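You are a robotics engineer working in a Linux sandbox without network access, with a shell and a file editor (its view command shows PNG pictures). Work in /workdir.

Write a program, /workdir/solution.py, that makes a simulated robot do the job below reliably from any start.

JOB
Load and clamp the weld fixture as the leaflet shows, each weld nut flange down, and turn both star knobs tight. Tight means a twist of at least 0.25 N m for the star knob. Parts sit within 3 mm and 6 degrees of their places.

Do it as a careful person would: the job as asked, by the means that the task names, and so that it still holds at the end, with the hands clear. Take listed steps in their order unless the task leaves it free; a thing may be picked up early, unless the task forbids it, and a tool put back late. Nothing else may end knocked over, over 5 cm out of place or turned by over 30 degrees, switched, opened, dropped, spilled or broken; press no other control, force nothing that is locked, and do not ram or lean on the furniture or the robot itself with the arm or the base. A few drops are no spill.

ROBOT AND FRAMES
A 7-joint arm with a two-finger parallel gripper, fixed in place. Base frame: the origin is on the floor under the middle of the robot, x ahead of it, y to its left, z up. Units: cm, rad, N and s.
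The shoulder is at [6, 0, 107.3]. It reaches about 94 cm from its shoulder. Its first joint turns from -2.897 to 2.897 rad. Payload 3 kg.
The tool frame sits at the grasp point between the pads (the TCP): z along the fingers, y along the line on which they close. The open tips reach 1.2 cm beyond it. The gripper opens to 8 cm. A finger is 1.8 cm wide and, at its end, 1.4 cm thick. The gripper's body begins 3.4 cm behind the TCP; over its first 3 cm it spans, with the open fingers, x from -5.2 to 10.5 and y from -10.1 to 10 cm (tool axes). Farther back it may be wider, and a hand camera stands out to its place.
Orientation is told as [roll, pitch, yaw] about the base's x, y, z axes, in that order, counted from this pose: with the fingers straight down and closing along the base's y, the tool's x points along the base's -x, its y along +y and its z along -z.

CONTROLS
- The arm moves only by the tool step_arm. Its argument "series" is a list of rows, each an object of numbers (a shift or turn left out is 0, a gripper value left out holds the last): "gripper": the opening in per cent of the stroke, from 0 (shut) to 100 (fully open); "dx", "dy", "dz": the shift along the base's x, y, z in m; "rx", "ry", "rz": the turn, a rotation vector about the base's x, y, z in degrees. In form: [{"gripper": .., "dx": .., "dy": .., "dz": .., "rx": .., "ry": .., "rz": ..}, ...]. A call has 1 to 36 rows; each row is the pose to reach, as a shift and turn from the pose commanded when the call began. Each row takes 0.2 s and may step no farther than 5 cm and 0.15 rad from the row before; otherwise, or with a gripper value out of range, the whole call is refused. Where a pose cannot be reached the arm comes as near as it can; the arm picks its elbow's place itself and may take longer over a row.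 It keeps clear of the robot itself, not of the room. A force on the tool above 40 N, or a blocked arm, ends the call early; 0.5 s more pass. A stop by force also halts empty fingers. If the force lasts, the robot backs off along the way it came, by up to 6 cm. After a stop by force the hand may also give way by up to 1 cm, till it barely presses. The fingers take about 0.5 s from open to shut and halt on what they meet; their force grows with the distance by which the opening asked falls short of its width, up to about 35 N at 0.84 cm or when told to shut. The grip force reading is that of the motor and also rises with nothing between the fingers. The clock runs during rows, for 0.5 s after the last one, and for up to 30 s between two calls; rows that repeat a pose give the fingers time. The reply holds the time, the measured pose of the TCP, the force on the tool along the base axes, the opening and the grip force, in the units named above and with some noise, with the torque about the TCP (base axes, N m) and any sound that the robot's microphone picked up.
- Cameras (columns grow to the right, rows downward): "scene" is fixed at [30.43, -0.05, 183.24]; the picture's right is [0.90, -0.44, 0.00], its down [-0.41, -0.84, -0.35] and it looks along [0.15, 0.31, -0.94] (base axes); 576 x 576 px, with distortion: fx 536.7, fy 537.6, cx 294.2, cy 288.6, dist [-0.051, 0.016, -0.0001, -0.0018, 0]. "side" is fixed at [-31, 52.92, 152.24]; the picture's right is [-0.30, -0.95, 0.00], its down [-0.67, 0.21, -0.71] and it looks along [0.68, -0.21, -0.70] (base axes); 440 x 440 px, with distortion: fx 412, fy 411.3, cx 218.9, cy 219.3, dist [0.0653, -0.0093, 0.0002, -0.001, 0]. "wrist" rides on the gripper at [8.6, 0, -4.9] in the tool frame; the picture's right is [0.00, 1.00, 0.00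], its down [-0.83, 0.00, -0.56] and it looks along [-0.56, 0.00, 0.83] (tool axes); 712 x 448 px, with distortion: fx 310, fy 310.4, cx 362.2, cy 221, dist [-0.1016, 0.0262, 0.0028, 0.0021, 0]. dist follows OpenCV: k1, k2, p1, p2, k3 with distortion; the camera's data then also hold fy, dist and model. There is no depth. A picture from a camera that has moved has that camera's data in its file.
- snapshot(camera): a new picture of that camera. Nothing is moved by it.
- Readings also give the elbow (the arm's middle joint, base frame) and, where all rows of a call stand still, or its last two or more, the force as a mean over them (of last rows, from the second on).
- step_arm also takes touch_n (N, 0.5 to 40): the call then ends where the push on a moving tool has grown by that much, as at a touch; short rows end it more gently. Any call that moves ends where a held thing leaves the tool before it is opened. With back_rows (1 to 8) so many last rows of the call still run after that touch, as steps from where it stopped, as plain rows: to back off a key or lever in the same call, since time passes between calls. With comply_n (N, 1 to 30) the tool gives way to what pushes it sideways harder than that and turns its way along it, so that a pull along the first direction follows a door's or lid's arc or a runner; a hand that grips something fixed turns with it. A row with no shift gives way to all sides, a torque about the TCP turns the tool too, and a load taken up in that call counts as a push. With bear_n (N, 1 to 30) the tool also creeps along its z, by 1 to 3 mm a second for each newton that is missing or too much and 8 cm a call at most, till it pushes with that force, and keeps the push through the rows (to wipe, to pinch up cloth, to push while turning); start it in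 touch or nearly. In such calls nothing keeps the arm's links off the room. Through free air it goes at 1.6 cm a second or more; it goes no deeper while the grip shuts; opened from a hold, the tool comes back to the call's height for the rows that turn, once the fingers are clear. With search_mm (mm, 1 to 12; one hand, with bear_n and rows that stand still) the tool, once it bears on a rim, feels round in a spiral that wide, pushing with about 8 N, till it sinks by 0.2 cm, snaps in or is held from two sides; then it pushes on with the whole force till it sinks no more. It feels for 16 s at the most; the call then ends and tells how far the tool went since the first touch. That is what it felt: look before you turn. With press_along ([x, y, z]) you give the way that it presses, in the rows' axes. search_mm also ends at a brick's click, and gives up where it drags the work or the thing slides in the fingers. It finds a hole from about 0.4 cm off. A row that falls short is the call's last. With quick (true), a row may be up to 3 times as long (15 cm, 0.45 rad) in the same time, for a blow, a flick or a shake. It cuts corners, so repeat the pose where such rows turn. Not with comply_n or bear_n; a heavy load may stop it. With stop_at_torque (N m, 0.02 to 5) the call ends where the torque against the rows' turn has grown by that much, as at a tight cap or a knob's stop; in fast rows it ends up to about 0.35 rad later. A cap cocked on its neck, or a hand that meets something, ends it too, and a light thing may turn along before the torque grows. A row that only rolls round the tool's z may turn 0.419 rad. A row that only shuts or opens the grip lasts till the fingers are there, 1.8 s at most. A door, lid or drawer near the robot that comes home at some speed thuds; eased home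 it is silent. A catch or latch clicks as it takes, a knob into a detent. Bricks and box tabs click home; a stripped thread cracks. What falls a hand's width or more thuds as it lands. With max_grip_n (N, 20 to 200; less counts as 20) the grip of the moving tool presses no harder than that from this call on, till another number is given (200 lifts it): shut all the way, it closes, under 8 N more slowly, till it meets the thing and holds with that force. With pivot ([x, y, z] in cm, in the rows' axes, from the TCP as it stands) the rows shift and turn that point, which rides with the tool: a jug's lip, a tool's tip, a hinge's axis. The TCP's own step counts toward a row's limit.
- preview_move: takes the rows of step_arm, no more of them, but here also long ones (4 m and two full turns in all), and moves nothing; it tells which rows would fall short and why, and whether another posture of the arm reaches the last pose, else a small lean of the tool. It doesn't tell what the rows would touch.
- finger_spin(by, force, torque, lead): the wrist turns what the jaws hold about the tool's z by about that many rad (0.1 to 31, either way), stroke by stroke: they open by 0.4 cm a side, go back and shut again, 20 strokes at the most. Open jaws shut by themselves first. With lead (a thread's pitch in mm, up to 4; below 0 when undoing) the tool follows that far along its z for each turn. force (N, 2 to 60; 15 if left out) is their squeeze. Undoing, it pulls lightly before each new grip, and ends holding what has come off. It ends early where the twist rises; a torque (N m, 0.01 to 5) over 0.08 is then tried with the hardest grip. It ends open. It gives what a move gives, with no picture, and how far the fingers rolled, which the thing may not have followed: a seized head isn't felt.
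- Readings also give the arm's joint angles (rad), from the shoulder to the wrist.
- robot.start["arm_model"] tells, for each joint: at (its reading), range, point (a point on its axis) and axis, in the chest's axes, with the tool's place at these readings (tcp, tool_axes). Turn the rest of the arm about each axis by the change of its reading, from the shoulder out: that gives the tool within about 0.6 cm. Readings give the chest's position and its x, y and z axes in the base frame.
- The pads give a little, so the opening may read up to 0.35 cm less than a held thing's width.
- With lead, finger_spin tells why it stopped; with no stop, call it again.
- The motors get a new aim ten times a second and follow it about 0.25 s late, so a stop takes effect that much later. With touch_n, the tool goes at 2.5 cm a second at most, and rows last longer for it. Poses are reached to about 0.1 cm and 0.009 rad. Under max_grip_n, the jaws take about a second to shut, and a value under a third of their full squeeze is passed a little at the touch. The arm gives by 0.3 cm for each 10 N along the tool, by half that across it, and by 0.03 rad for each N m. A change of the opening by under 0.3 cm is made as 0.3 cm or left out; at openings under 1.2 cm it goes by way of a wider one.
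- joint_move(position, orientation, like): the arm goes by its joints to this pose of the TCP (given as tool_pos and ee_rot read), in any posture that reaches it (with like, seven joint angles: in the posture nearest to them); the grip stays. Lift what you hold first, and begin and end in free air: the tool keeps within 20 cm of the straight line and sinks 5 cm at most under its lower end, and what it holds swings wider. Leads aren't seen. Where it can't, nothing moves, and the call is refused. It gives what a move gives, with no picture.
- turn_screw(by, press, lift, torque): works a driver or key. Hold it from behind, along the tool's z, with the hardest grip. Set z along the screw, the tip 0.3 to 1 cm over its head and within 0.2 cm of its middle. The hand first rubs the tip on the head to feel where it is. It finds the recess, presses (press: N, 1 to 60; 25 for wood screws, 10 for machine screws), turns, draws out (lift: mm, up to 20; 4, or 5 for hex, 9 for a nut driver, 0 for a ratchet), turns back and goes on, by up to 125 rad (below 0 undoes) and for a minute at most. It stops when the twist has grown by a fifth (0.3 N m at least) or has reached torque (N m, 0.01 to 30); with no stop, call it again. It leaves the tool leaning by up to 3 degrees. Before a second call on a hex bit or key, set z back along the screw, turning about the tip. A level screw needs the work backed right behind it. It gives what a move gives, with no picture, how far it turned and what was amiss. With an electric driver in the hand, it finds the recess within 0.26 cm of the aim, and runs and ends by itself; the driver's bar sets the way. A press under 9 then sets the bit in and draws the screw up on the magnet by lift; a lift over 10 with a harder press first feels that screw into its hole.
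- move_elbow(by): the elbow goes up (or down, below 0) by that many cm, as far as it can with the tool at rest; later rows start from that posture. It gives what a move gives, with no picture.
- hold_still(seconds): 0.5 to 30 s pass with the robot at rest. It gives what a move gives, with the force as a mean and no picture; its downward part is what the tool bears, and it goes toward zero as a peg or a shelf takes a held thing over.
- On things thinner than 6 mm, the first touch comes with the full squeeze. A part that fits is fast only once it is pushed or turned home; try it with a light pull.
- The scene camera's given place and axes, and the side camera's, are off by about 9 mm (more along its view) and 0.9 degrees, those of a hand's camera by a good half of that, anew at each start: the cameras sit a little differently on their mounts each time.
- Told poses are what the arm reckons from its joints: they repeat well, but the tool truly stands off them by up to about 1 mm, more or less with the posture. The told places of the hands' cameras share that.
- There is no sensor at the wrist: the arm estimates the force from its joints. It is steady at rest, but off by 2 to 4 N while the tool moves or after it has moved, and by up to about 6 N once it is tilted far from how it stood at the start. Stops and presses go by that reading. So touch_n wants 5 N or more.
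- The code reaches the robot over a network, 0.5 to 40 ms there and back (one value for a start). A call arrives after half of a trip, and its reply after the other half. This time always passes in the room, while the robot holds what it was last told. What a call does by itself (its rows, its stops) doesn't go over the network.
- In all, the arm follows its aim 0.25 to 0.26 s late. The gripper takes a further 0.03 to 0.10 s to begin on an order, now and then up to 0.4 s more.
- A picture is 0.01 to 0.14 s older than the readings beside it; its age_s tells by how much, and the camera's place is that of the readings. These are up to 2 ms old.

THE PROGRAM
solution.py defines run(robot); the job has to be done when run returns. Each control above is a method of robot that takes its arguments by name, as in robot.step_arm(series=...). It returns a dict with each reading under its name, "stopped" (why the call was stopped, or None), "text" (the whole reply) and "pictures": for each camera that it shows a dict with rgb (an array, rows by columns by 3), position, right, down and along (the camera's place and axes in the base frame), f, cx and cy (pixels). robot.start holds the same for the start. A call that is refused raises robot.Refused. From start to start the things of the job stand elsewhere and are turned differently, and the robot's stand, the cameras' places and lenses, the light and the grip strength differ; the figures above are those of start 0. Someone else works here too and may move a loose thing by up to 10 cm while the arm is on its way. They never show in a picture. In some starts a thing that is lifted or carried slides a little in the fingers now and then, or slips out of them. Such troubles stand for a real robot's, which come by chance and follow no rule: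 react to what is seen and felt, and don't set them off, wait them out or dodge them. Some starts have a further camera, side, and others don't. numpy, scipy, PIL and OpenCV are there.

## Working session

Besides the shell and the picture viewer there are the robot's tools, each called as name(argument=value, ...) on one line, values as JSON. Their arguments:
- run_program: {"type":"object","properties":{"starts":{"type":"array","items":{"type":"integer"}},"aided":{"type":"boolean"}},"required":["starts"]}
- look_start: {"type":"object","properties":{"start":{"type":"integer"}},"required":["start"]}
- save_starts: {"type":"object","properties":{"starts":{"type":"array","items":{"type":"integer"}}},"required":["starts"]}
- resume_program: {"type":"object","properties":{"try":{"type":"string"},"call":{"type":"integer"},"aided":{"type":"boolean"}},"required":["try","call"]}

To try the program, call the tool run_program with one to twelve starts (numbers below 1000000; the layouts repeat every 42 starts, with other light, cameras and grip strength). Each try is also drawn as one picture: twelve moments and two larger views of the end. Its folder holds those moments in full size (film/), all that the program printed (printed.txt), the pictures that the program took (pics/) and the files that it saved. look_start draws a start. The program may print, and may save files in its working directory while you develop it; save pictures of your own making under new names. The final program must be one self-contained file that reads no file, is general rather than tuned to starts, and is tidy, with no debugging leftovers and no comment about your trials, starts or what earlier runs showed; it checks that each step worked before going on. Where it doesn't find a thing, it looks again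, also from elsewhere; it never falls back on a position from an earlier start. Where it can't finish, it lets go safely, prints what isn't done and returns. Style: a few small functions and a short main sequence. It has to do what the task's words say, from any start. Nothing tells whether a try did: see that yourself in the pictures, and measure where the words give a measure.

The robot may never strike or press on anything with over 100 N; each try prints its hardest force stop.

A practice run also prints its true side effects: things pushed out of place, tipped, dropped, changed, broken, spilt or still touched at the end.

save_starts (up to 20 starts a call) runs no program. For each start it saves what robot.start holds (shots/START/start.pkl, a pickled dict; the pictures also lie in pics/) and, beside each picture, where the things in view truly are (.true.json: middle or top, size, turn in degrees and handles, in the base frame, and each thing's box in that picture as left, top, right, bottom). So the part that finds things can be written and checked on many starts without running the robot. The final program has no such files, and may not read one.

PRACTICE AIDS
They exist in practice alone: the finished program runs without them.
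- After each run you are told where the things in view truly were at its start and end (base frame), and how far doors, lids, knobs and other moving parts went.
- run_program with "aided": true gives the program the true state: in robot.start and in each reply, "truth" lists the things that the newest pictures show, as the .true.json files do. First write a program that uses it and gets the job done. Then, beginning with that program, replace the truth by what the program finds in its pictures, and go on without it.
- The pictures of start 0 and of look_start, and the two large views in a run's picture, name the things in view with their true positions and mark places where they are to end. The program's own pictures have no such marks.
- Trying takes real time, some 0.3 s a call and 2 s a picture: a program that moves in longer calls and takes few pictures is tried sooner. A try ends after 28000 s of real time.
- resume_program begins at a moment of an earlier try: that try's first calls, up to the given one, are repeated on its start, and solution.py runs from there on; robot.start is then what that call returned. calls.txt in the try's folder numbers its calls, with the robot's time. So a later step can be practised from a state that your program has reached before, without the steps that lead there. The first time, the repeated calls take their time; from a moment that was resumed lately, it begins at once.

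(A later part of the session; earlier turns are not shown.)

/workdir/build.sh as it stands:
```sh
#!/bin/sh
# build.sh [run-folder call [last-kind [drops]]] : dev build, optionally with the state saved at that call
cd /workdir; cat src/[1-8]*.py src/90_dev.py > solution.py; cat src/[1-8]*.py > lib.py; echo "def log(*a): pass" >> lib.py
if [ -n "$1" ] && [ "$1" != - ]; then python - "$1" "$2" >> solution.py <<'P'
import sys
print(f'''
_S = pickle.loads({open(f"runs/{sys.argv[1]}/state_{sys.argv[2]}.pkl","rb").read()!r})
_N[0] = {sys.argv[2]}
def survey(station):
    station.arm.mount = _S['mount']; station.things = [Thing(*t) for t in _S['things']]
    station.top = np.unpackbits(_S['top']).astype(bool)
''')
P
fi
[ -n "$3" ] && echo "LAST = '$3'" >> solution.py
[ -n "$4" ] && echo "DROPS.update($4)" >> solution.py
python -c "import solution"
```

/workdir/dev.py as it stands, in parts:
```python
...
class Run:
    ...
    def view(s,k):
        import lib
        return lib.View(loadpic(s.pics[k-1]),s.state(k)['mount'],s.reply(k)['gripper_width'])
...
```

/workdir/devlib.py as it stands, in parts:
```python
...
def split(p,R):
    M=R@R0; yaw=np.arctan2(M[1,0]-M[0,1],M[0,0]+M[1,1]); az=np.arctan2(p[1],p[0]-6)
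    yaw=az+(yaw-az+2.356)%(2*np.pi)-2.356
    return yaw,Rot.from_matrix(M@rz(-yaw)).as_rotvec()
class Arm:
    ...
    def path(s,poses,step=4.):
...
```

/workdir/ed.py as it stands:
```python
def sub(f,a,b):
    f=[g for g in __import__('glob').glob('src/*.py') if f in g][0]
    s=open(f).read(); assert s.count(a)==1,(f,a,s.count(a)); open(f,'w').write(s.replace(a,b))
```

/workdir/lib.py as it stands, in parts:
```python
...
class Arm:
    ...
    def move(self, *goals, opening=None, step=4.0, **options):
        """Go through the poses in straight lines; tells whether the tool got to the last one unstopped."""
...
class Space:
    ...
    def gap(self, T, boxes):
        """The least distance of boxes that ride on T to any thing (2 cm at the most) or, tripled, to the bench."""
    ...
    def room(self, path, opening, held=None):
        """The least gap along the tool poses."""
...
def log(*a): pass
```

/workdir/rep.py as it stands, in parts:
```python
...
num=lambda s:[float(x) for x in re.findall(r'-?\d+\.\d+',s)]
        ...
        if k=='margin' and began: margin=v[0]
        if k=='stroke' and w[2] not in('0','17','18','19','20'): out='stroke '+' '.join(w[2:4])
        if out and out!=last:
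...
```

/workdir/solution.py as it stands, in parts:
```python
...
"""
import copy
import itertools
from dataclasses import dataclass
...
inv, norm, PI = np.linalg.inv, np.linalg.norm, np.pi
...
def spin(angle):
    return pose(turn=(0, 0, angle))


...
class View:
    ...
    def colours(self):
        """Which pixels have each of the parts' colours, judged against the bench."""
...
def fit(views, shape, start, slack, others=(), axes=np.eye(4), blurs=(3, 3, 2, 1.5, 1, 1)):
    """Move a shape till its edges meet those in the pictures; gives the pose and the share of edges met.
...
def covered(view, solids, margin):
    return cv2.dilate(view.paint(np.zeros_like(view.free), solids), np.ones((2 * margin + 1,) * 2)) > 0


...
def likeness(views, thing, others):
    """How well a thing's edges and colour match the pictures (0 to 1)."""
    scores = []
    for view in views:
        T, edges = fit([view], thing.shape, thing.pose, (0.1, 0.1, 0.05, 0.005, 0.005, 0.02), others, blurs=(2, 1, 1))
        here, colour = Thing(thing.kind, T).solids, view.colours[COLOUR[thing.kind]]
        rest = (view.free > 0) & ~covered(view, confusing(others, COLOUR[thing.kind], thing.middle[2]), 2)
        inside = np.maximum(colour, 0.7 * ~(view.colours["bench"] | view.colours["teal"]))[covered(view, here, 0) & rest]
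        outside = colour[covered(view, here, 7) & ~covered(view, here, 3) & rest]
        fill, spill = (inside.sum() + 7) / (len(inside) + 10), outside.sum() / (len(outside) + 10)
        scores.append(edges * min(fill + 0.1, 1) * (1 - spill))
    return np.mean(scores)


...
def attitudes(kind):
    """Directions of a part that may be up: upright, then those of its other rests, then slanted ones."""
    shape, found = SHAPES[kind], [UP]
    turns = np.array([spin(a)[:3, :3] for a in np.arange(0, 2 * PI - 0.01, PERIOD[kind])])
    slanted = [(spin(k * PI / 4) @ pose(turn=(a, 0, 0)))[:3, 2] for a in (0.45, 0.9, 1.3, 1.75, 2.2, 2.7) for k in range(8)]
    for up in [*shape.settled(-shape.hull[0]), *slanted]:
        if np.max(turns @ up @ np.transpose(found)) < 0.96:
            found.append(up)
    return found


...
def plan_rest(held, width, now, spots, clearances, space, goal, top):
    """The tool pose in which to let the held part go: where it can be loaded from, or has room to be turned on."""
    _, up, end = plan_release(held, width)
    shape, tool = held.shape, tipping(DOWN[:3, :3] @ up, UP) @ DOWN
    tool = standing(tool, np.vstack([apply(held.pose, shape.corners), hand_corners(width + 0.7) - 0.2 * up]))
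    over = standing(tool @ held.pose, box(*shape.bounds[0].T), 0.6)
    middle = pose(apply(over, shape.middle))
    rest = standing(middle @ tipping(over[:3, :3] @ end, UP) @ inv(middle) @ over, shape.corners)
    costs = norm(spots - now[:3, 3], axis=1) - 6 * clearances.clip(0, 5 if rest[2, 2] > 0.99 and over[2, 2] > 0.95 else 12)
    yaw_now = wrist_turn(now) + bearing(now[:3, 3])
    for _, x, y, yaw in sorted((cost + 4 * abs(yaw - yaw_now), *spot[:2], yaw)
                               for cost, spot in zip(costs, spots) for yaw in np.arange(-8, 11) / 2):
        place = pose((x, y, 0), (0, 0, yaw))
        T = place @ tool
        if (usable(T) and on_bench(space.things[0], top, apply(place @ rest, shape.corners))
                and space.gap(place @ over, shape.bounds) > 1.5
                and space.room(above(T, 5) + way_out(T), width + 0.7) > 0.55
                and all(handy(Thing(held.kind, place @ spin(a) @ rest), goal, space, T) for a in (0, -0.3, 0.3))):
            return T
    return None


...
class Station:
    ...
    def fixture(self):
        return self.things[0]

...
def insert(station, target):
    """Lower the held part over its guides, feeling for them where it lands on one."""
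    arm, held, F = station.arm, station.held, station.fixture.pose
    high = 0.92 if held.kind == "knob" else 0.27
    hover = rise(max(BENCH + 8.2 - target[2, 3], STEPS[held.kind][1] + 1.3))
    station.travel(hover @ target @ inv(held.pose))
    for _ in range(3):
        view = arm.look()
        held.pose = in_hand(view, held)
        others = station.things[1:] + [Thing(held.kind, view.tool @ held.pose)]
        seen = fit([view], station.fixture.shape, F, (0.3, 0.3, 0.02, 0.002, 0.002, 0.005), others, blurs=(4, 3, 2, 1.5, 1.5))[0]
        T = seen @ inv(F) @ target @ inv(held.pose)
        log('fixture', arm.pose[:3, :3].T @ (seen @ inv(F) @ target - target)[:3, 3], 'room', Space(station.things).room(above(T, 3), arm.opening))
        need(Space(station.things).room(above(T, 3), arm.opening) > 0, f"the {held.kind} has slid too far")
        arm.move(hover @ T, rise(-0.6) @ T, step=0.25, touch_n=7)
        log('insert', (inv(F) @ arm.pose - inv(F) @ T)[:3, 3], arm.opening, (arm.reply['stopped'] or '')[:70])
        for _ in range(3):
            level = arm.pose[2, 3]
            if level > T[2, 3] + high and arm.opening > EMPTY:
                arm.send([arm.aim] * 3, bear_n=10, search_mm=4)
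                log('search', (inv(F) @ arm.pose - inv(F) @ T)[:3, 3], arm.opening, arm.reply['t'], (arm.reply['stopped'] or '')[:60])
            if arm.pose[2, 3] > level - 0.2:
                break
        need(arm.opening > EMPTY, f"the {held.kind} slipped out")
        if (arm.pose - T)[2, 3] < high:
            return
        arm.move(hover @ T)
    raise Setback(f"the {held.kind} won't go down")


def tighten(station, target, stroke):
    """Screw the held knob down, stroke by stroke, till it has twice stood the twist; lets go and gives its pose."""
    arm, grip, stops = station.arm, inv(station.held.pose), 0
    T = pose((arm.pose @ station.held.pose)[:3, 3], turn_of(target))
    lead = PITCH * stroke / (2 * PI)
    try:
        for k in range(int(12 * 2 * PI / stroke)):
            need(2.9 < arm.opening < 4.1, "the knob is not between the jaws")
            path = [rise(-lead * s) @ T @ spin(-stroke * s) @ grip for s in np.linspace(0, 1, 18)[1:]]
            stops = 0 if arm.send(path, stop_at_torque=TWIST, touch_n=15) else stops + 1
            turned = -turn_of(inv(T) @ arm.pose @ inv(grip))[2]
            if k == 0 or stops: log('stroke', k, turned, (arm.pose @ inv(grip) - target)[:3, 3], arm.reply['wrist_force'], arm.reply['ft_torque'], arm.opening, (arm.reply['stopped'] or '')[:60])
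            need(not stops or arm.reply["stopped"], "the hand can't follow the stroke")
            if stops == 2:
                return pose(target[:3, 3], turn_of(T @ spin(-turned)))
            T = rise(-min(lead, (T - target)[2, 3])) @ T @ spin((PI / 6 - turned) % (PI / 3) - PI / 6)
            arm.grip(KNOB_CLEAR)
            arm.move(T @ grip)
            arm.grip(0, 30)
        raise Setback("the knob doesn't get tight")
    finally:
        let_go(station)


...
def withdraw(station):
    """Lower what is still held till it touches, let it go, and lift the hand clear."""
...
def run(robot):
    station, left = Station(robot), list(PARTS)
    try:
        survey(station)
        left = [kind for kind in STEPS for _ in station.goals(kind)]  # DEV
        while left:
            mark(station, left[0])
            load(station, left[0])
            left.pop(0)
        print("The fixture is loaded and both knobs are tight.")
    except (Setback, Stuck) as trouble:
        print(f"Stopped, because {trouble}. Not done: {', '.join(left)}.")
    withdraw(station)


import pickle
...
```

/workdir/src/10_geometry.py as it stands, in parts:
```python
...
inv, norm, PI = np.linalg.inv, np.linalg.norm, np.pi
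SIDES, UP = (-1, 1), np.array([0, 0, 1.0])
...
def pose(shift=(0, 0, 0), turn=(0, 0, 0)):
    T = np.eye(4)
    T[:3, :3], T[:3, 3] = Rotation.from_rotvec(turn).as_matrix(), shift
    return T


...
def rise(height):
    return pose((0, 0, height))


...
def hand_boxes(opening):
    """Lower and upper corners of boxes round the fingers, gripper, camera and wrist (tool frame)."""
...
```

```bash
cd /workdir && python - <<'E'
from ed import sub
sub('35','''        room = max((space.room([path[-1] @ grasp.tool], grasp.opening) for grasp in grasps), default=0)
        return 100 * (max(sunk) - sunk[0]) + 0.03 * abs(norm(shift) - 3) - min(room, 1)
''','''        rooms = [min(space.gap(path[-1] @ grasp.tool, hand_boxes(grasp.opening)[:n]), most)
                 for grasp in grasps for n, most in ((4, 0.2), (None, 1))]
        return 100 * (max(sunk) - sunk[0]) + 0.02 * norm(shift) - max(rooms, default=0) - np.mean(rooms or 0)
''')
E
grep -n "dropped on purpose strap" runs/031_start4[23]/log.txt; grep -n "dropped on purpose doubler" runs/031_start45/log.txt;  ls runs/031_start45 runs/031_start43 | tr '\n' ' '; ./build.sh 031_start42 552 strap
```

```text
runs/031_start42/log.txt:278:560/145 note dropped on purpose strap [-4.89 4.53 9.64]
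runs/031_start43/log.txt:461:707/222 note dropped on purpose strap [-9.44 2.59 9.63]
110:245/61 note dropped on purpose doubler [-6.67 0.46 9.84]
runs/031_start43: calls.pkl calls.txt film film.png log.txt pics printed.txt solution.py state_120.pkl state_212.pkl state_33.pkl state_459.pkl state_472.pkl state_518.pkl state_530.pkl state_560.pkl state_590.pkl state_63.pkl state_638.pkl state_668.pkl state_698.pkl state_75.pkl  runs/031_start45: calls.pkl calls.txt film film.png log.txt pics printed.txt solution.py state_110.pkl state_141.pkl state_186.pkl state_237.pkl state_32.pkl 
```

resume_program(try="031_start42", call=560, aided=true)

```text
start 42: the program ran to its end; ended at 1860 s after 120 calls; force stops 0; side effects: none; picture: runs/032_start42/film.png
truly, at the start (base frame, cm): backing block middle [28.2, 58.3, 76.0], turned -155.0 degrees; hinge pillar middle [32.8, 25.8, 74.9], turned 138.0 degrees; door stay bracket middle [79.1, 4.3, 75.9], turned -44.0 degrees; pilot pin middle [45.9, 54.5, 76.5], turned 100.0 degrees; hinge doubler middle [18.1, 56.3, 74.7], turned -23.0 degrees; angle cleat middle [52.6, 9.9, 75.2], turned -116.0 degrees; clamp strap middle [76.0, 26.6, 74.6], turned 25.0 degrees; pilot pin middle [27.4, 68.3, 76.5], turned -146.0 degrees; hinge doubler middle [13.0, 64.8, 74.7], turned -56.0 degrees; angle cleat middle [65.7, 0.8, 75.2], turned 57.0 degrees; clamp strap middle [69.6, 17.3, 74.6], turned -130.0 degrees; weld nut middle [25.0, 73.0, 74.5], turned 75.0 degrees; weld nut middle [42.5, 29.0, 74.5], turned 136.0 degrees; weld nut middle [30.6, 65.2, 74.5], turned -38.0 degrees; weld nut middle [28.9, 43.0, 74.5], turned -160.0 degrees; star knob middle [59.3, 17.6, 75.0], turned 64.0 degrees
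truly, at the end (base frame, cm): backing block middle [50.5, 36.4, 77.4], turned 135.0 degrees; hinge pillar middle [50.5, 36.4, 77.2], turned -45.0 degrees; door stay bracket middle [50.5, 36.3, 79.0], turned -46.0 degrees; pilot pin middle [57.8, 29.1, 78.3], turned 94.0 degrees; hinge doubler middle [54.6, 32.3, 77.8], turned -45.0 degrees; angle cleat middle [52.0, 29.5, 77.7], turned -45.0 degrees; clamp strap middle [43.7, 47.6, 78.8], turned -45.0 degrees; pilot pin middle [43.2, 43.7, 78.3], turned -164.0 degrees; hinge doubler middle [46.5, 40.4, 77.8], turned -45.0 degrees; angle cleat middle [43.7, 37.7, 77.7], turned -45.0 degrees; clamp strap middle [61.7, 29.5, 78.8], turned -45.0 degrees; weld nut middle [47.5, 39.4, 79.0], turned 14.0 degrees; weld nut middle [53.6, 33.3, 79.0], turned 125.0 degrees; weld nut middle [45.4, 41.6, 79.0], turned -45.0 degrees; weld nut middle [55.7, 31.3, 79.0], turned -109.0 degrees; star knob middle [59.3, 17.6, 75.0], turned 64.0 degrees
strap: the strap is not where it was
strap: the strap jams between the jaws
Stopped, because end of test. Not done: knob, knob.
```

```bash
cd /workdir && grep -v seed runs/032_start42/log.txt | cut -c1-190 | head -50
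```

```text
552/0 ===== strap t 1478.40 q [0.63 0.56 0.15 1.91 -0.08 0.72 -0.22]
554/1 refit [0.27 0.68 0.00] [0.00 -0.00 0.54] 0.00 lean 0.00
554/1 SETBACK the strap is not where it was 1480.90 [24.87 10.97 6.56] 3.25 None
561/4 review [75.90 26.54 74.65] missing ['strap']
567/7 review [73.81 30.06 74.00] missing ['strap']
573/10 review [88.67 15.22 74.00] missing ['strap']
579/13 review [56.85 13.08 74.00] missing ['strap']
585/16 review [58.95 44.90 74.00] missing []
585/16 note drag strap [4.61 -2.31 0.00]
588/16 note pressed [0.02 0.04 -0.06] [-1.20 1.00 -0.70] stopped in row 13: the force on the tool changed by as much as was asked; the commanded pose now lies on the row's line, as far along
589/16 note dragged [4.55 -2.31 -0.23] [-1.30 0.80 -2.50] None
597/19 review [49.60 43.98 76.06] missing []
597/19 fetch strap [-7.01 5.00 1.34] 1.00 4.28 [-0.08 0.14 -0.99] 0.25
599/20 refit [-0.02 0.02 0.18] [0.19 0.23 0.14] 0.88 lean 0.16
602/20 SETBACK the strap jams between the jaws 1628.60 [-8.75 5.28 3.50] 2.52 None
609/23 review [49.74 43.93 75.95] missing []
609/23 note drag strap [2.29 2.11 0.00]
612/23 note pressed [-0.02 -0.02 -0.11] [-1.80 0.90 -1.30] stopped in row 13: the force on the tool changed by as much as was asked; the commanded pose now lies on the row's line, as far alo
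613/23 note dragged [2.28 1.99 -0.29] [-0.70 -0.30 -2.30] None
620/26 review [50.08 42.32 75.99] missing []
620/26 note drag strap [2.00 1.10 0.00]
623/26 note pressed [0.05 0.02 -0.04] [-1.00 1.00 -1.90] stopped in row 13: the force on the tool changed by as much as was asked; the commanded pose now lies on the row's line, as far along
624/26 note dragged [2.03 1.07 -0.06] [-2.20 1.30 0.00] None
631/29 review [50.41 42.66 75.91] missing []
631/29 fetch strap [-5.16 5.83 1.29] 1.00 2.98 [-0.13 0.18 -0.97] 0.25
633/30 refit [-0.04 -0.05 0.07] [0.20 0.09 -0.03] 0.92 lean 0.22
636/30 grip 1.95 2.00 37.10
639/30 set down [-20.80 -2.40 2.30] [-0.10 0.00 -1.00] 0.95 [-0.04 0.02 -0.04] 
647/33 review [33.42 50.76 74.75] missing []
649/34 refit [-0.08 0.12 0.09] [0.02 -0.01 0.24] 0.79 lean 0.00
652/34 grip 1.95 2 38.30
655/35 inhand [0.04 0.03 0.07] 0.44 [0.23 0.03 0.06] 0.07 0.81 [0.05 -0.00 0.88]
655/35 fixture [0.05 0.08 -0.05] room 0.53
656/35 insert [0.06 0.09 0.01] 1.95 stopped in row 20: the force on the tool changed by as much as was ask
659/36 check [-0.01 -0.05 0.02] [-0.12 0.11 -0.13] 0.92
659/36 ===== strap t 1839.70 q [0.96 0.50 -0.06 2.00 0.05 0.64 0.09]
661/37 refit [-0.02 0.13 -0.04] [-0.17 -0.00 0.03] 0.94 lean 0.00
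664/37 grip 1.95 2 37.80
667/38 inhand [-0.00 0.03 0.04] 0.79 [-0.01 0.03 0.06] 0.13 0.81 [0.03 -0.00 0.93]
667/38 fixture [0.05 0.07 -0.07] room 0.55
668/38 insert [-0.00 0.06 -0.00] 1.95 stopped in row 20: the force on the tool changed by as much as was ask
671/39 check [-0.07 -0.07 0.04] [-0.31 0.13 0.20] 0.90
671/39 ===== knob t 1858.80 q [0.57 0.54 -0.08 1.92 0.07 0.67 -0.35]
```

```bash
cd /workdir && python - <<'E'
from ed import sub
sub('40','''        arm.move(pose(shift - 0.15 * UP) @ arm.pose, step=0.5, touch_n=20)
''','''        pressed = rise(-0.45) @ arm.pose
        arm.move(pressed, pose(shift) @ pressed, step=0.4, touch_n=28)
''')
sub('35','''        rooms = [min(space.gap(path[-1] @ grasp.tool, hand_boxes(grasp.opening)[:n]), most)
                 for grasp in grasps for n, most in ((4, 0.2), (None, 1))]
        return 100 * (max(sunk) - sunk[0]) + 0.02 * norm(shift) - max(rooms, default=0) - np.mean(rooms or 0)
''','''        fingers, hand = (max([0] + [space.gap(path[-1] @ g.tool, hand_boxes(g.opening)[:n]) for g in grasps])
                         for n in (4, None))
        return 100 * (max(sunk) - sunk[0]) + 0.02 * norm(shift) - min(fingers, 0.3) - min(hand, 1)
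''')
E
./build.sh 031_start45 237 doubler
```

```text
(no output)
```

resume_program(try="031_start45", call=245, aided=true)

```text
start 45: the program ran to its end; ended at 1389 s after 213 calls; force stops 0; side effects: none; picture: runs/033_start45/film.png
truly, at the start (base frame, cm): backing block middle [9.5, 52.9, 76.0], turned -30.0 degrees; hinge pillar middle [38.6, 25.9, 74.9], turned -60.0 degrees; door stay bracket middle [86.4, 19.2, 75.9], turned -20.0 degrees; pilot pin middle [12.9, 69.6, 76.5], turned 71.0 degrees; hinge doubler middle [9.3, 75.4, 74.7], turned -106.0 degrees; angle cleat middle [58.4, 5.6, 75.2], turned -4.0 degrees; clamp strap middle [61.5, 28.3, 74.6], turned 129.0 degrees; pilot pin middle [19.6, 51.0, 76.5], turned -79.0 degrees; hinge doubler middle [0.6, 71.8, 74.7], turned -12.0 degrees; angle cleat middle [79.3, 12.5, 75.2], turned -132.0 degrees; clamp strap middle [71.4, 20.8, 74.6], turned 94.0 degrees; weld nut middle [27.4, 53.9, 74.5], turned 173.0 degrees; weld nut middle [6.1, 59.1, 74.5], turned 137.0 degrees; weld nut middle [32.0, 76.6, 74.5], turned -80.0 degrees; weld nut middle [28.2, 81.7, 74.5], turned -66.0 degrees; star knob middle [73.3, 32.6, 75.0], turned 5.0 degrees
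truly, at the end (base frame, cm): backing block middle [43.5, 43.5, 77.4], turned 135.0 degrees; hinge pillar middle [43.4, 43.6, 77.2], turned -45.0 degrees; door stay bracket middle [86.4, 19.2, 75.9], turned -20.0 degrees; pilot pin middle [50.7, 36.2, 78.3], turned 104.0 degrees; hinge doubler middle [47.6, 39.5, 77.8], turned 135.0 degrees; angle cleat middle [58.4, 5.6, 75.2], turned -4.0 degrees; clamp strap middle [61.5, 28.3, 74.6], turned 129.0 degrees; pilot pin middle [36.2, 50.8, 78.3], turned 118.0 degrees; hinge doubler middle [39.4, 47.6, 77.8], turned -45.0 degrees; angle cleat middle [79.3, 12.5, 75.2], turned -132.0 degrees; clamp strap middle [71.4, 20.8, 74.6], turned 94.0 degrees; weld nut middle [27.4, 53.9, 74.5], turned 173.0 degrees; weld nut middle [6.1, 59.1, 74.5], turned 137.0 degrees; weld nut middle [32.0, 76.6, 74.5], turned -80.0 degrees; weld nut middle [28.2, 81.7, 74.5], turned -66.0 degrees; star knob middle [73.3, 32.6, 75.0], turned 5.0 degrees
doubler: the doubler is not where it was
doubler: the doubler is not where it was
Stopped, because end of test. Not done: nut, nut, nut, nut, bracket, cleat, cleat, strap, strap, knob, knob.
```

```bash
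cd /workdir && grep -v seed runs/033_start45/log.txt | cut -c1-150 | head -50;  ./build.sh 031_start43 698 strap
```

```text
237/0 ===== doubler t 568.90 q [1.38 0.50 -0.40 2.09 0.29 0.58 -1.64]
239/1 refit [-0.62 -0.11 0.00] [0.00 -0.00 -0.11] 0.00 lean 0.00
239/1 SETBACK the doubler is not where it was 573.10 [-46.72 -1.66 6.63] 5.41 None
248/4 review [9.34 75.40 74.69] missing ['doubler']
254/7 review [5.39 64.74 74.07] missing ['doubler']
260/10 review [22.38 81.70 74.07] missing ['doubler']
269/13 review [20.23 49.88 74.07] missing ['doubler']
276/16 review [37.21 66.84 74.07] missing ['doubler']
282/19 review [35.06 35.02 74.07] missing ['doubler']
288/22 review [52.05 51.97 74.07] missing ['doubler']
295/25 review [49.90 20.16 74.07] missing ['doubler']
302/28 review [66.88 37.11 74.07] missing []
302/28 fetch doubler [-2.30 4.93 3.65] 0.04 0.12 [-0.16 0.03 -0.99] 0.70
304/29 refit [-0.45 0.64 -0.03] [0.11 -1.77 0.13] 0.16 lean 0.16
304/29 SETBACK the doubler is not where it was 937.30 [-2.69 4.97 9.02] 2.11 None
311/32 review [45.12 49.21 77.74] missing []
311/32 note drag doubler [-0.19 -0.23 0.00]
314/32 note pressed [-0.02 0.04 0.17] [-0.70 -1.10 1.70] stopped in row 13: the force on the tool changed by as much as was asked; the commanded pose 
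315/32 note dragged [-0.05 -0.09 0.14] [2.30 2.40 6.20] None
322/35 review [44.60 52.00 75.78] missing []
322/35 note drag doubler [1.61 -2.91 0.00]
325/35 note pressed [-0.01 0.06 -0.02] [-0.50 1.00 2.40] stopped in row 12: the force on the tool changed by as much as was asked; the commanded pose 
326/35 note dragged [1.57 -2.68 -0.04] [-1.30 5.30 9.30] None
333/38 review [44.49 51.82 76.01] missing []
333/38 fetch doubler [-2.43 5.64 2.77] -1.00 0.76 [-0.06 -0.02 -1.00] 0.70
335/39 refit [0.10 -0.06 0.00] [-0.06 0.14 0.52] 0.64 lean 0.06
338/39 grip 5.95 6.00 33.10
341/39 set down [-25.60 -13.60 1.46] [0.00 0.00 -1.00] -0.88 [-0.00 0.08 0.14] stopped in row 11: the force on the tool changed b
349/42 review [14.47 51.34 74.90] missing []
351/43 refit [0.13 0.12 0.09] [0.08 0.14 -0.44] 0.74 lean 0.01
354/43 grip 4.15 4.16 33.40
357/44 inhand [-0.01 -0.01 0.04] 0.26 [0.01 0.02 0.28] -2.22 0.43 [-0.07 0.00 1.01]
357/44 fixture [-0.02 0.05 -0.04] room 0.26
358/44 insert [0.09 -0.01 1.07] 4.15 stopped in row 20: the force on the tool changed by as much as was ask
359/44 search [0.09 0.00 -0.11] 4.15 1139.20 stopped in row 3: it sank and bears again, or is held from t
362/45 check [0.04 0.03 0.05] [0.23 -0.04 -0.32] 0.79
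362/45 ===== doubler t 1141.00 q [1.28 0.47 -0.31 2.10 0.19 0.59 -1.51]
362/45 fetch doubler [-26.08 -15.06 1.28] -1.00 2.26 [-0.39 0.00 -0.92] 0.70
364/46 refit [-0.04 -0.02 0.04] [0.01 0.30 0.22] 0.76 lean 0.41
367/46 grip 4.11 4.16 33.60
371/46 set down [-30.40 -7.20 6.48] [1.00 0.00 -0.07] 1.11 [0.07 0.04 -0.01] 
382/49 review [18.65 58.76 77.87] missing []
382/49 fetch doubler [-24.07 -6.81 1.25] -1.00 1.01 [-0.29 0.02 -0.96] 0.70
384/50 refit [0.03 0.02 0.14] [0.08 -0.28 0.15] 0.72 lean 0.30
387/50 grip 4.11 4.16 32.80
390/50 set down [-20.80 -15.20 5.03] [0.99 0.00 -0.17] 1.68 [-0.00 0.00 0.04] 
399/53 review [19.45 47.29 77.09] missing []
399/53 fetch doubler [-16.63 -12.19 1.28] -1.00 1.64 [-0.39 -0.00 -0.92] 0.70
403/54 refit [-0.03 -0.02 0.03] [-0.11 -0.12 -0.31] 0.73 lean 0.40
406/54 grip 4.15 4.16 33.10
```

resume_program(try="031_start43", call=707, aided=true)

```text
start 43: the program ran to its end; ended at 2461 s after 116 calls; force stops 1, the hardest at 40 N; side effects: none; picture: runs/034_start43/film.png
truly, at the start (base frame, cm): backing block middle [55.9, 28.5, 76.0], turned 162.0 degrees; hinge pillar middle [50.5, 0.0, 74.9], turned -88.0 degrees; door stay bracket middle [52.4, -40.4, 75.9], turned 171.0 degrees; pilot pin middle [48.0, 32.3, 76.5], turned 69.0 degrees; hinge doubler middle [51.9, 21.5, 74.7], turned 179.0 degrees; angle cleat middle [46.0, -23.6, 75.2], turned 142.0 degrees; clamp strap middle [60.6, -28.0, 74.6], turned 180.0 degrees; pilot pin middle [75.7, 4.3, 76.5], turned 171.0 degrees; hinge doubler middle [67.2, 38.4, 74.7], turned -148.0 degrees; angle cleat middle [63.5, -46.1, 75.2], turned 174.0 degrees; clamp strap middle [70.3, -32.2, 74.6], turned 40.0 degrees; weld nut middle [52.1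, 41.8, 74.5], turned 34.0 degrees; weld nut middle [68.5, 20.8, 74.5], turned 146.0 degrees; weld nut middle [57.7, 15.5, 74.5], turned 27.0 degrees; weld nut middle [64.2, 29.8, 74.5], turned -8.0 degrees; star knob middle [43.7, -2.8, 75.0], turned 0.0 degrees
truly, at the end (base frame, cm): backing block middle [66.6, 0.1, 77.4], turned -90.0 degrees; hinge pillar middle [66.6, 0.0, 77.2], turned -90.0 degrees; door stay bracket middle [66.6, 0.1, 79.0], turned -90.0 degrees; pilot pin middle [66.5, -10.3, 78.3], turned 32.0 degrees; hinge doubler middle [66.5, 5.7, 77.8], turned 90.0 degrees; angle cleat middle [62.5, -5.8, 77.7], turned -90.0 degrees; clamp strap middle [69.5, -12.9, 78.8], turned -90.0 degrees; pilot pin middle [66.5, 10.3, 78.3], turned 101.0 degrees; hinge doubler middle [66.6, -5.8, 77.8], turned 90.0 degrees; angle cleat middle [62.6, 5.8, 77.7], turned -90.0 degrees; clamp strap middle [69.4, 12.9, 78.8], turned -92.0 degrees; weld nut middle [66.5, 4.3, 79.0], turned -28.0 degrees; weld nut middle [66.6, -4.3, 79.0], turned 150.0 degrees; weld nut middle [66.5, -7.3, 79.0], turned -30.0 degrees; weld nut middle [66.5, 7.3, 79.0], turned -29.0 degrees; star knob middle [43.7, -2.8, 75.0], turned 0.0 degrees
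strap: the strap is not where it was
Stopped, because end of test. Not done: knob, knob.
```

```bash
cd /workdir && grep -v seed runs/034_start43/log.txt | cut -c1-150 | head -50
```

```text
698/0 ===== strap t 2146.00 q [-0.07 0.59 0.22 1.91 -0.16 0.62 -2.77]
700/1 refit [0.44 -0.20 0.00] [0.00 0.00 -1.23] 0.01 lean 0.00
700/1 SETBACK the strap is not where it was 2149.30 [28.13 -6.00 6.47] 3.18 None
709/4 review [60.57 -28.01 74.56] missing ['strap']
715/7 review [54.51 -21.04 73.99] missing ['strap']
722/10 review [54.51 -42.04 73.99] missing ['strap']
728/13 review [78.51 -21.04 73.99] missing ['strap']
734/16 review [78.51 -42.04 73.99] missing ['strap']
740/19 review [54.50 -0.04 73.99] missing []
740/19 note drag strap [2.37 -1.75 0.00]
743/19 note pressed [0.01 -0.00 -0.00] [-0.20 -1.80 3.30] stopped in row 13: the force on the tool changed by as much as was asked; the commanded pose
744/19 note dragged [2.49 -1.67 -0.01] [-2.20 1.30 10.50] None
751/22 review [71.03 5.76 75.88] missing []
751/22 fetch strap [-4.20 6.79 2.60] -1.00 1.01 [0.25 0.02 -0.97] 0.70
753/23 refit [-0.01 0.07 0.04] [-0.03 -0.32 0.23] 0.85 lean 0.26
756/23 grip 1.96 2.00 34.70
759/23 set down [-28.80 -8.80 1.90] [0.20 0.00 -0.98] 1.49 [0.05 0.00 0.03] 
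767/26 review [57.49 29.31 74.88] missing []
769/27 refit [0.00 -0.02 -0.02] [-0.11 0.03 -0.18] 0.91 lean 0.00
772/27 grip 1.96 2 33.70
775/28 inhand [0.01 0.02 0.10] 0.79 [-0.00 0.01 0.13] 0.31 0.86 [0.07 -0.00 0.91]
775/28 fixture [-0.04 -0.08 -0.06] room 0.49
776/28 insert [-0.07 0.02 2.10] 1.96 stopped in row 12: the force on the tool changed by as much as was ask
777/28 search [-0.26 -0.10 -0.06] 1.96 2382.20 
780/29 check [-0.05 -0.15 -0.01] [-0.70 -0.38 -1.75] 0.92
780/29 ===== strap t 2384.70 q [0.52 0.64 -0.34 1.81 0.30 0.75 0.05]
780/29 fetch strap [-28.21 -8.47 1.20] -1.00 1.23 [-0.39 0.02 -0.92] 0.70
783/30 refit [-0.06 -0.05 0.00] [0.20 -0.05 0.08] 0.93 lean 0.40
786/30 grip 1.96 2.00 34.50
791/30 set down [-41.60 -10.40 6.73] [1.00 0.00 -0.07] 1.59 [0.03 0.03 0.03] 
800/33 review [57.47 39.99 78.19] missing []
802/34 refit [-0.03 0.05 0.06] [-0.14 0.00 -0.01] 0.93 lean 0.01
805/34 grip 1.96 2 34.50
808/35 inhand [0.05 -0.00 0.10] 0.78 [0.03 -0.00 0.13] -0.14 0.83 [-0.12 -0.00 0.81]
808/35 fixture [-0.01 -0.08 -0.01] room 0.51
809/35 insert [-0.07 0.00 0.71] 1.96 stopped in row 17: the force on the tool changed by as much as was ask
810/35 search [0.08 -0.02 0.01] 1.96 2458.20 stopped in row 3: it sank and bears again, or is held from t
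813/36 check [0.07 -0.08 0.02] [-0.22 -0.19 0.22] 0.91
813/36 ===== knob t 2460.00 q [-0.27 0.60 0.07 1.82 -0.07 0.73 -3.30]
```

```bash
cd /workdir && python - <<'E'
import glob,re
from rep import num
sc=[]
for d in sorted(glob.glob('runs/02[4-9]_*')+glob.glob('runs/031_*')):
    for l in open(d+'/log.txt'):
        if '=====' in l: break
        if ' seed ' in l:
            v=num(l); sc.append((v[3],l.split('] ')[1].split()[0],d[5:],round(v[0]),round(v[1])))
print(len(sc)); print(sorted(s for s in sc if 0.3<s[0]<0.64))
E
awk 'length>120 && !/log\(/ {print FILENAME": "FNR": "length}' src/[1-8]*.py
```

```text
658
[(0.34, 'pin', '028_start39', -3, 15), (0.34, 'pin', '028_start39', -2, 15), (0.34, 'pin', '028_start39', 0, 16), (0.39, 'pin', '028_start39', 2, 16), (0.53, 'cleat', '029_start67', 35, 17), (0.6, 'nut', '024_start29', -36, 4), (0.61, 'pin', '024_start22', -19, 22), (0.61, 'pin', '027_start22', -19, 22), (0.62, 'bracket', '024_start29', 22, 1), (0.62, 'cleat', '029_start73', 32, 19), (0.63, 'pin', '029_start82', -28, 12)]
src/25_find.py: 60: 121
src/25_find.py: 84: 124
src/35_plan.py: 265: 123
src/40_job.py: 227: 129
```

```bash
cd /workdir && python - <<'E'
from ed import sub
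sub('25','''    slanted = [(spin(k * PI / 4) @ pose(turn=(a, 0, 0)))[:3, 2] for a in (0.45, 0.9, 1.3, 1.75, 2.2, 2.7) for k in range(8)]
''','''    slanted = [(spin(k * PI / 4) @ pose(turn=(slant, 0, 0)))[:3, 2]
               for slant in (0.45, 0.9, 1.3, 1.75, 2.2, 2.7) for k in range(8)]
''')
sub('25','''        inside = np.maximum(colour, 0.7 * ~(view.colours["bench"] | view.colours["teal"]))[covered(view, here, 0) & rest]
''','''        ground = view.colours["bench"] | view.colours["teal"]
        inside = np.maximum(colour, 0.7 * ~ground)[covered(view, here, 0) & rest]
''')
sub('35','''    costs = norm(spots - now[:3, 3], axis=1) - 6 * clearances.clip(0, 5 if rest[2, 2] > 0.99 and over[2, 2] > 0.95 else 12)
''','''    upright = rest[2, 2] > 0.99 and over[2, 2] > 0.95
    costs = norm(spots - now[:3, 3], axis=1) - 6 * clearances.clip(0, 5 if upright else 12)
''')
sub('40','''        seen = fit([view], station.fixture.shape, F, (0.3, 0.3, 0.02, 0.002, 0.002, 0.005), others, blurs=(4, 3, 2, 1.5, 1.5))[0]
''','''        seen, _ = fit([view], station.fixture.shape, F, (0.3, 0.3, 0.02, 0.002, 0.002, 0.005), others,
                      blurs=(4, 3, 2, 1.5, 1.5))
''')
sub('40','for k in range(int(12 * 2 * PI / stroke)):','for _ in range(int(12 * 2 * PI / stroke)):')
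sub('40',"            if k == 0 or stops: log('stroke', k, turned,","            log('stroke', _, turned,")
sub('40','''        print(f"Stopped, because {trouble}. Not done: {', '.join(left)}.")
    withdraw(station)''','''        print(f"Stopped, because {trouble}. Not done: {', '.join(left)}.")
    finally:
        with contextlib.suppress(Setback):
            withdraw(station)''')
sub('10','import copy\n','import contextlib\nimport copy\n')
s=open('rep.py').read()
s=s.replace("if k=='stroke' and w[2] not in('0','17','18','19','20'): out","if k=='stroke' and 'stopped' in l and w[2] not in('17','18','19','20'): out")
open('rep.py','w').write(s)
E
cat > final.sh <<'E'
#!/bin/sh
cd /workdir; cat src/[1-8]*.py | grep -v -E '^\s*(log|mark)\(|# DEV$' > solution.py
python -c "import solution" && wc -l solution.py && ! grep -n -E '\blog\(|mark\(' solution.py | grep -v np.log
E
chmod +x final.sh; ./final.sh; python -m pyflakes solution.py 2>&1 | head; python - <<'E'
import ast,re
src=open('/workdir/solution.py').read(); tree=ast.parse(src)
names=[n.name for n in ast.walk(tree) if isinstance(n,(ast.FunctionDef,ast.ClassDef))]+[t.id for n in tree.body if isinstance(n,ast.Assign) for x in n.targets for t in ast.walk(x) if isinstance(t,ast.Name)]
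print([n for n in names if len(re.findall(r'\b'+n+r'\b',src))<2])
for f in ast.walk(tree):
    if isinstance(f,ast.FunctionDef):
        st={n.id for n in ast.walk(f) if isinstance(n,ast.Name) and isinstance(n.ctx,ast.Store)}|{a.arg for a in f.args.args}
        ld={n.id for n in ast.walk(f) if isinstance(n,ast.Name) and isinstance(n.ctx,ast.Load)}
        if st-ld-{'_','self'}: print(f.name,st-ld)
print(sorted(((f.end_lineno-f.lineno+1,f.name) for f in ast.walk(tree) if isinstance(f,ast.FunctionDef)),reverse=True)[:10])
E
./build.sh
```

```text
1500 solution.py
python3.13: No module named pyflakes
['run']
[(33, 'identify'), (27, '__init__'), (26, 'insert'), (25, 'survey'), (25, 'fit'), (24, 'find_parts'), (21, 'tighten'), (21, 'slide'), (21, 'plan_rest'), (21, 'plan_drag')]
```

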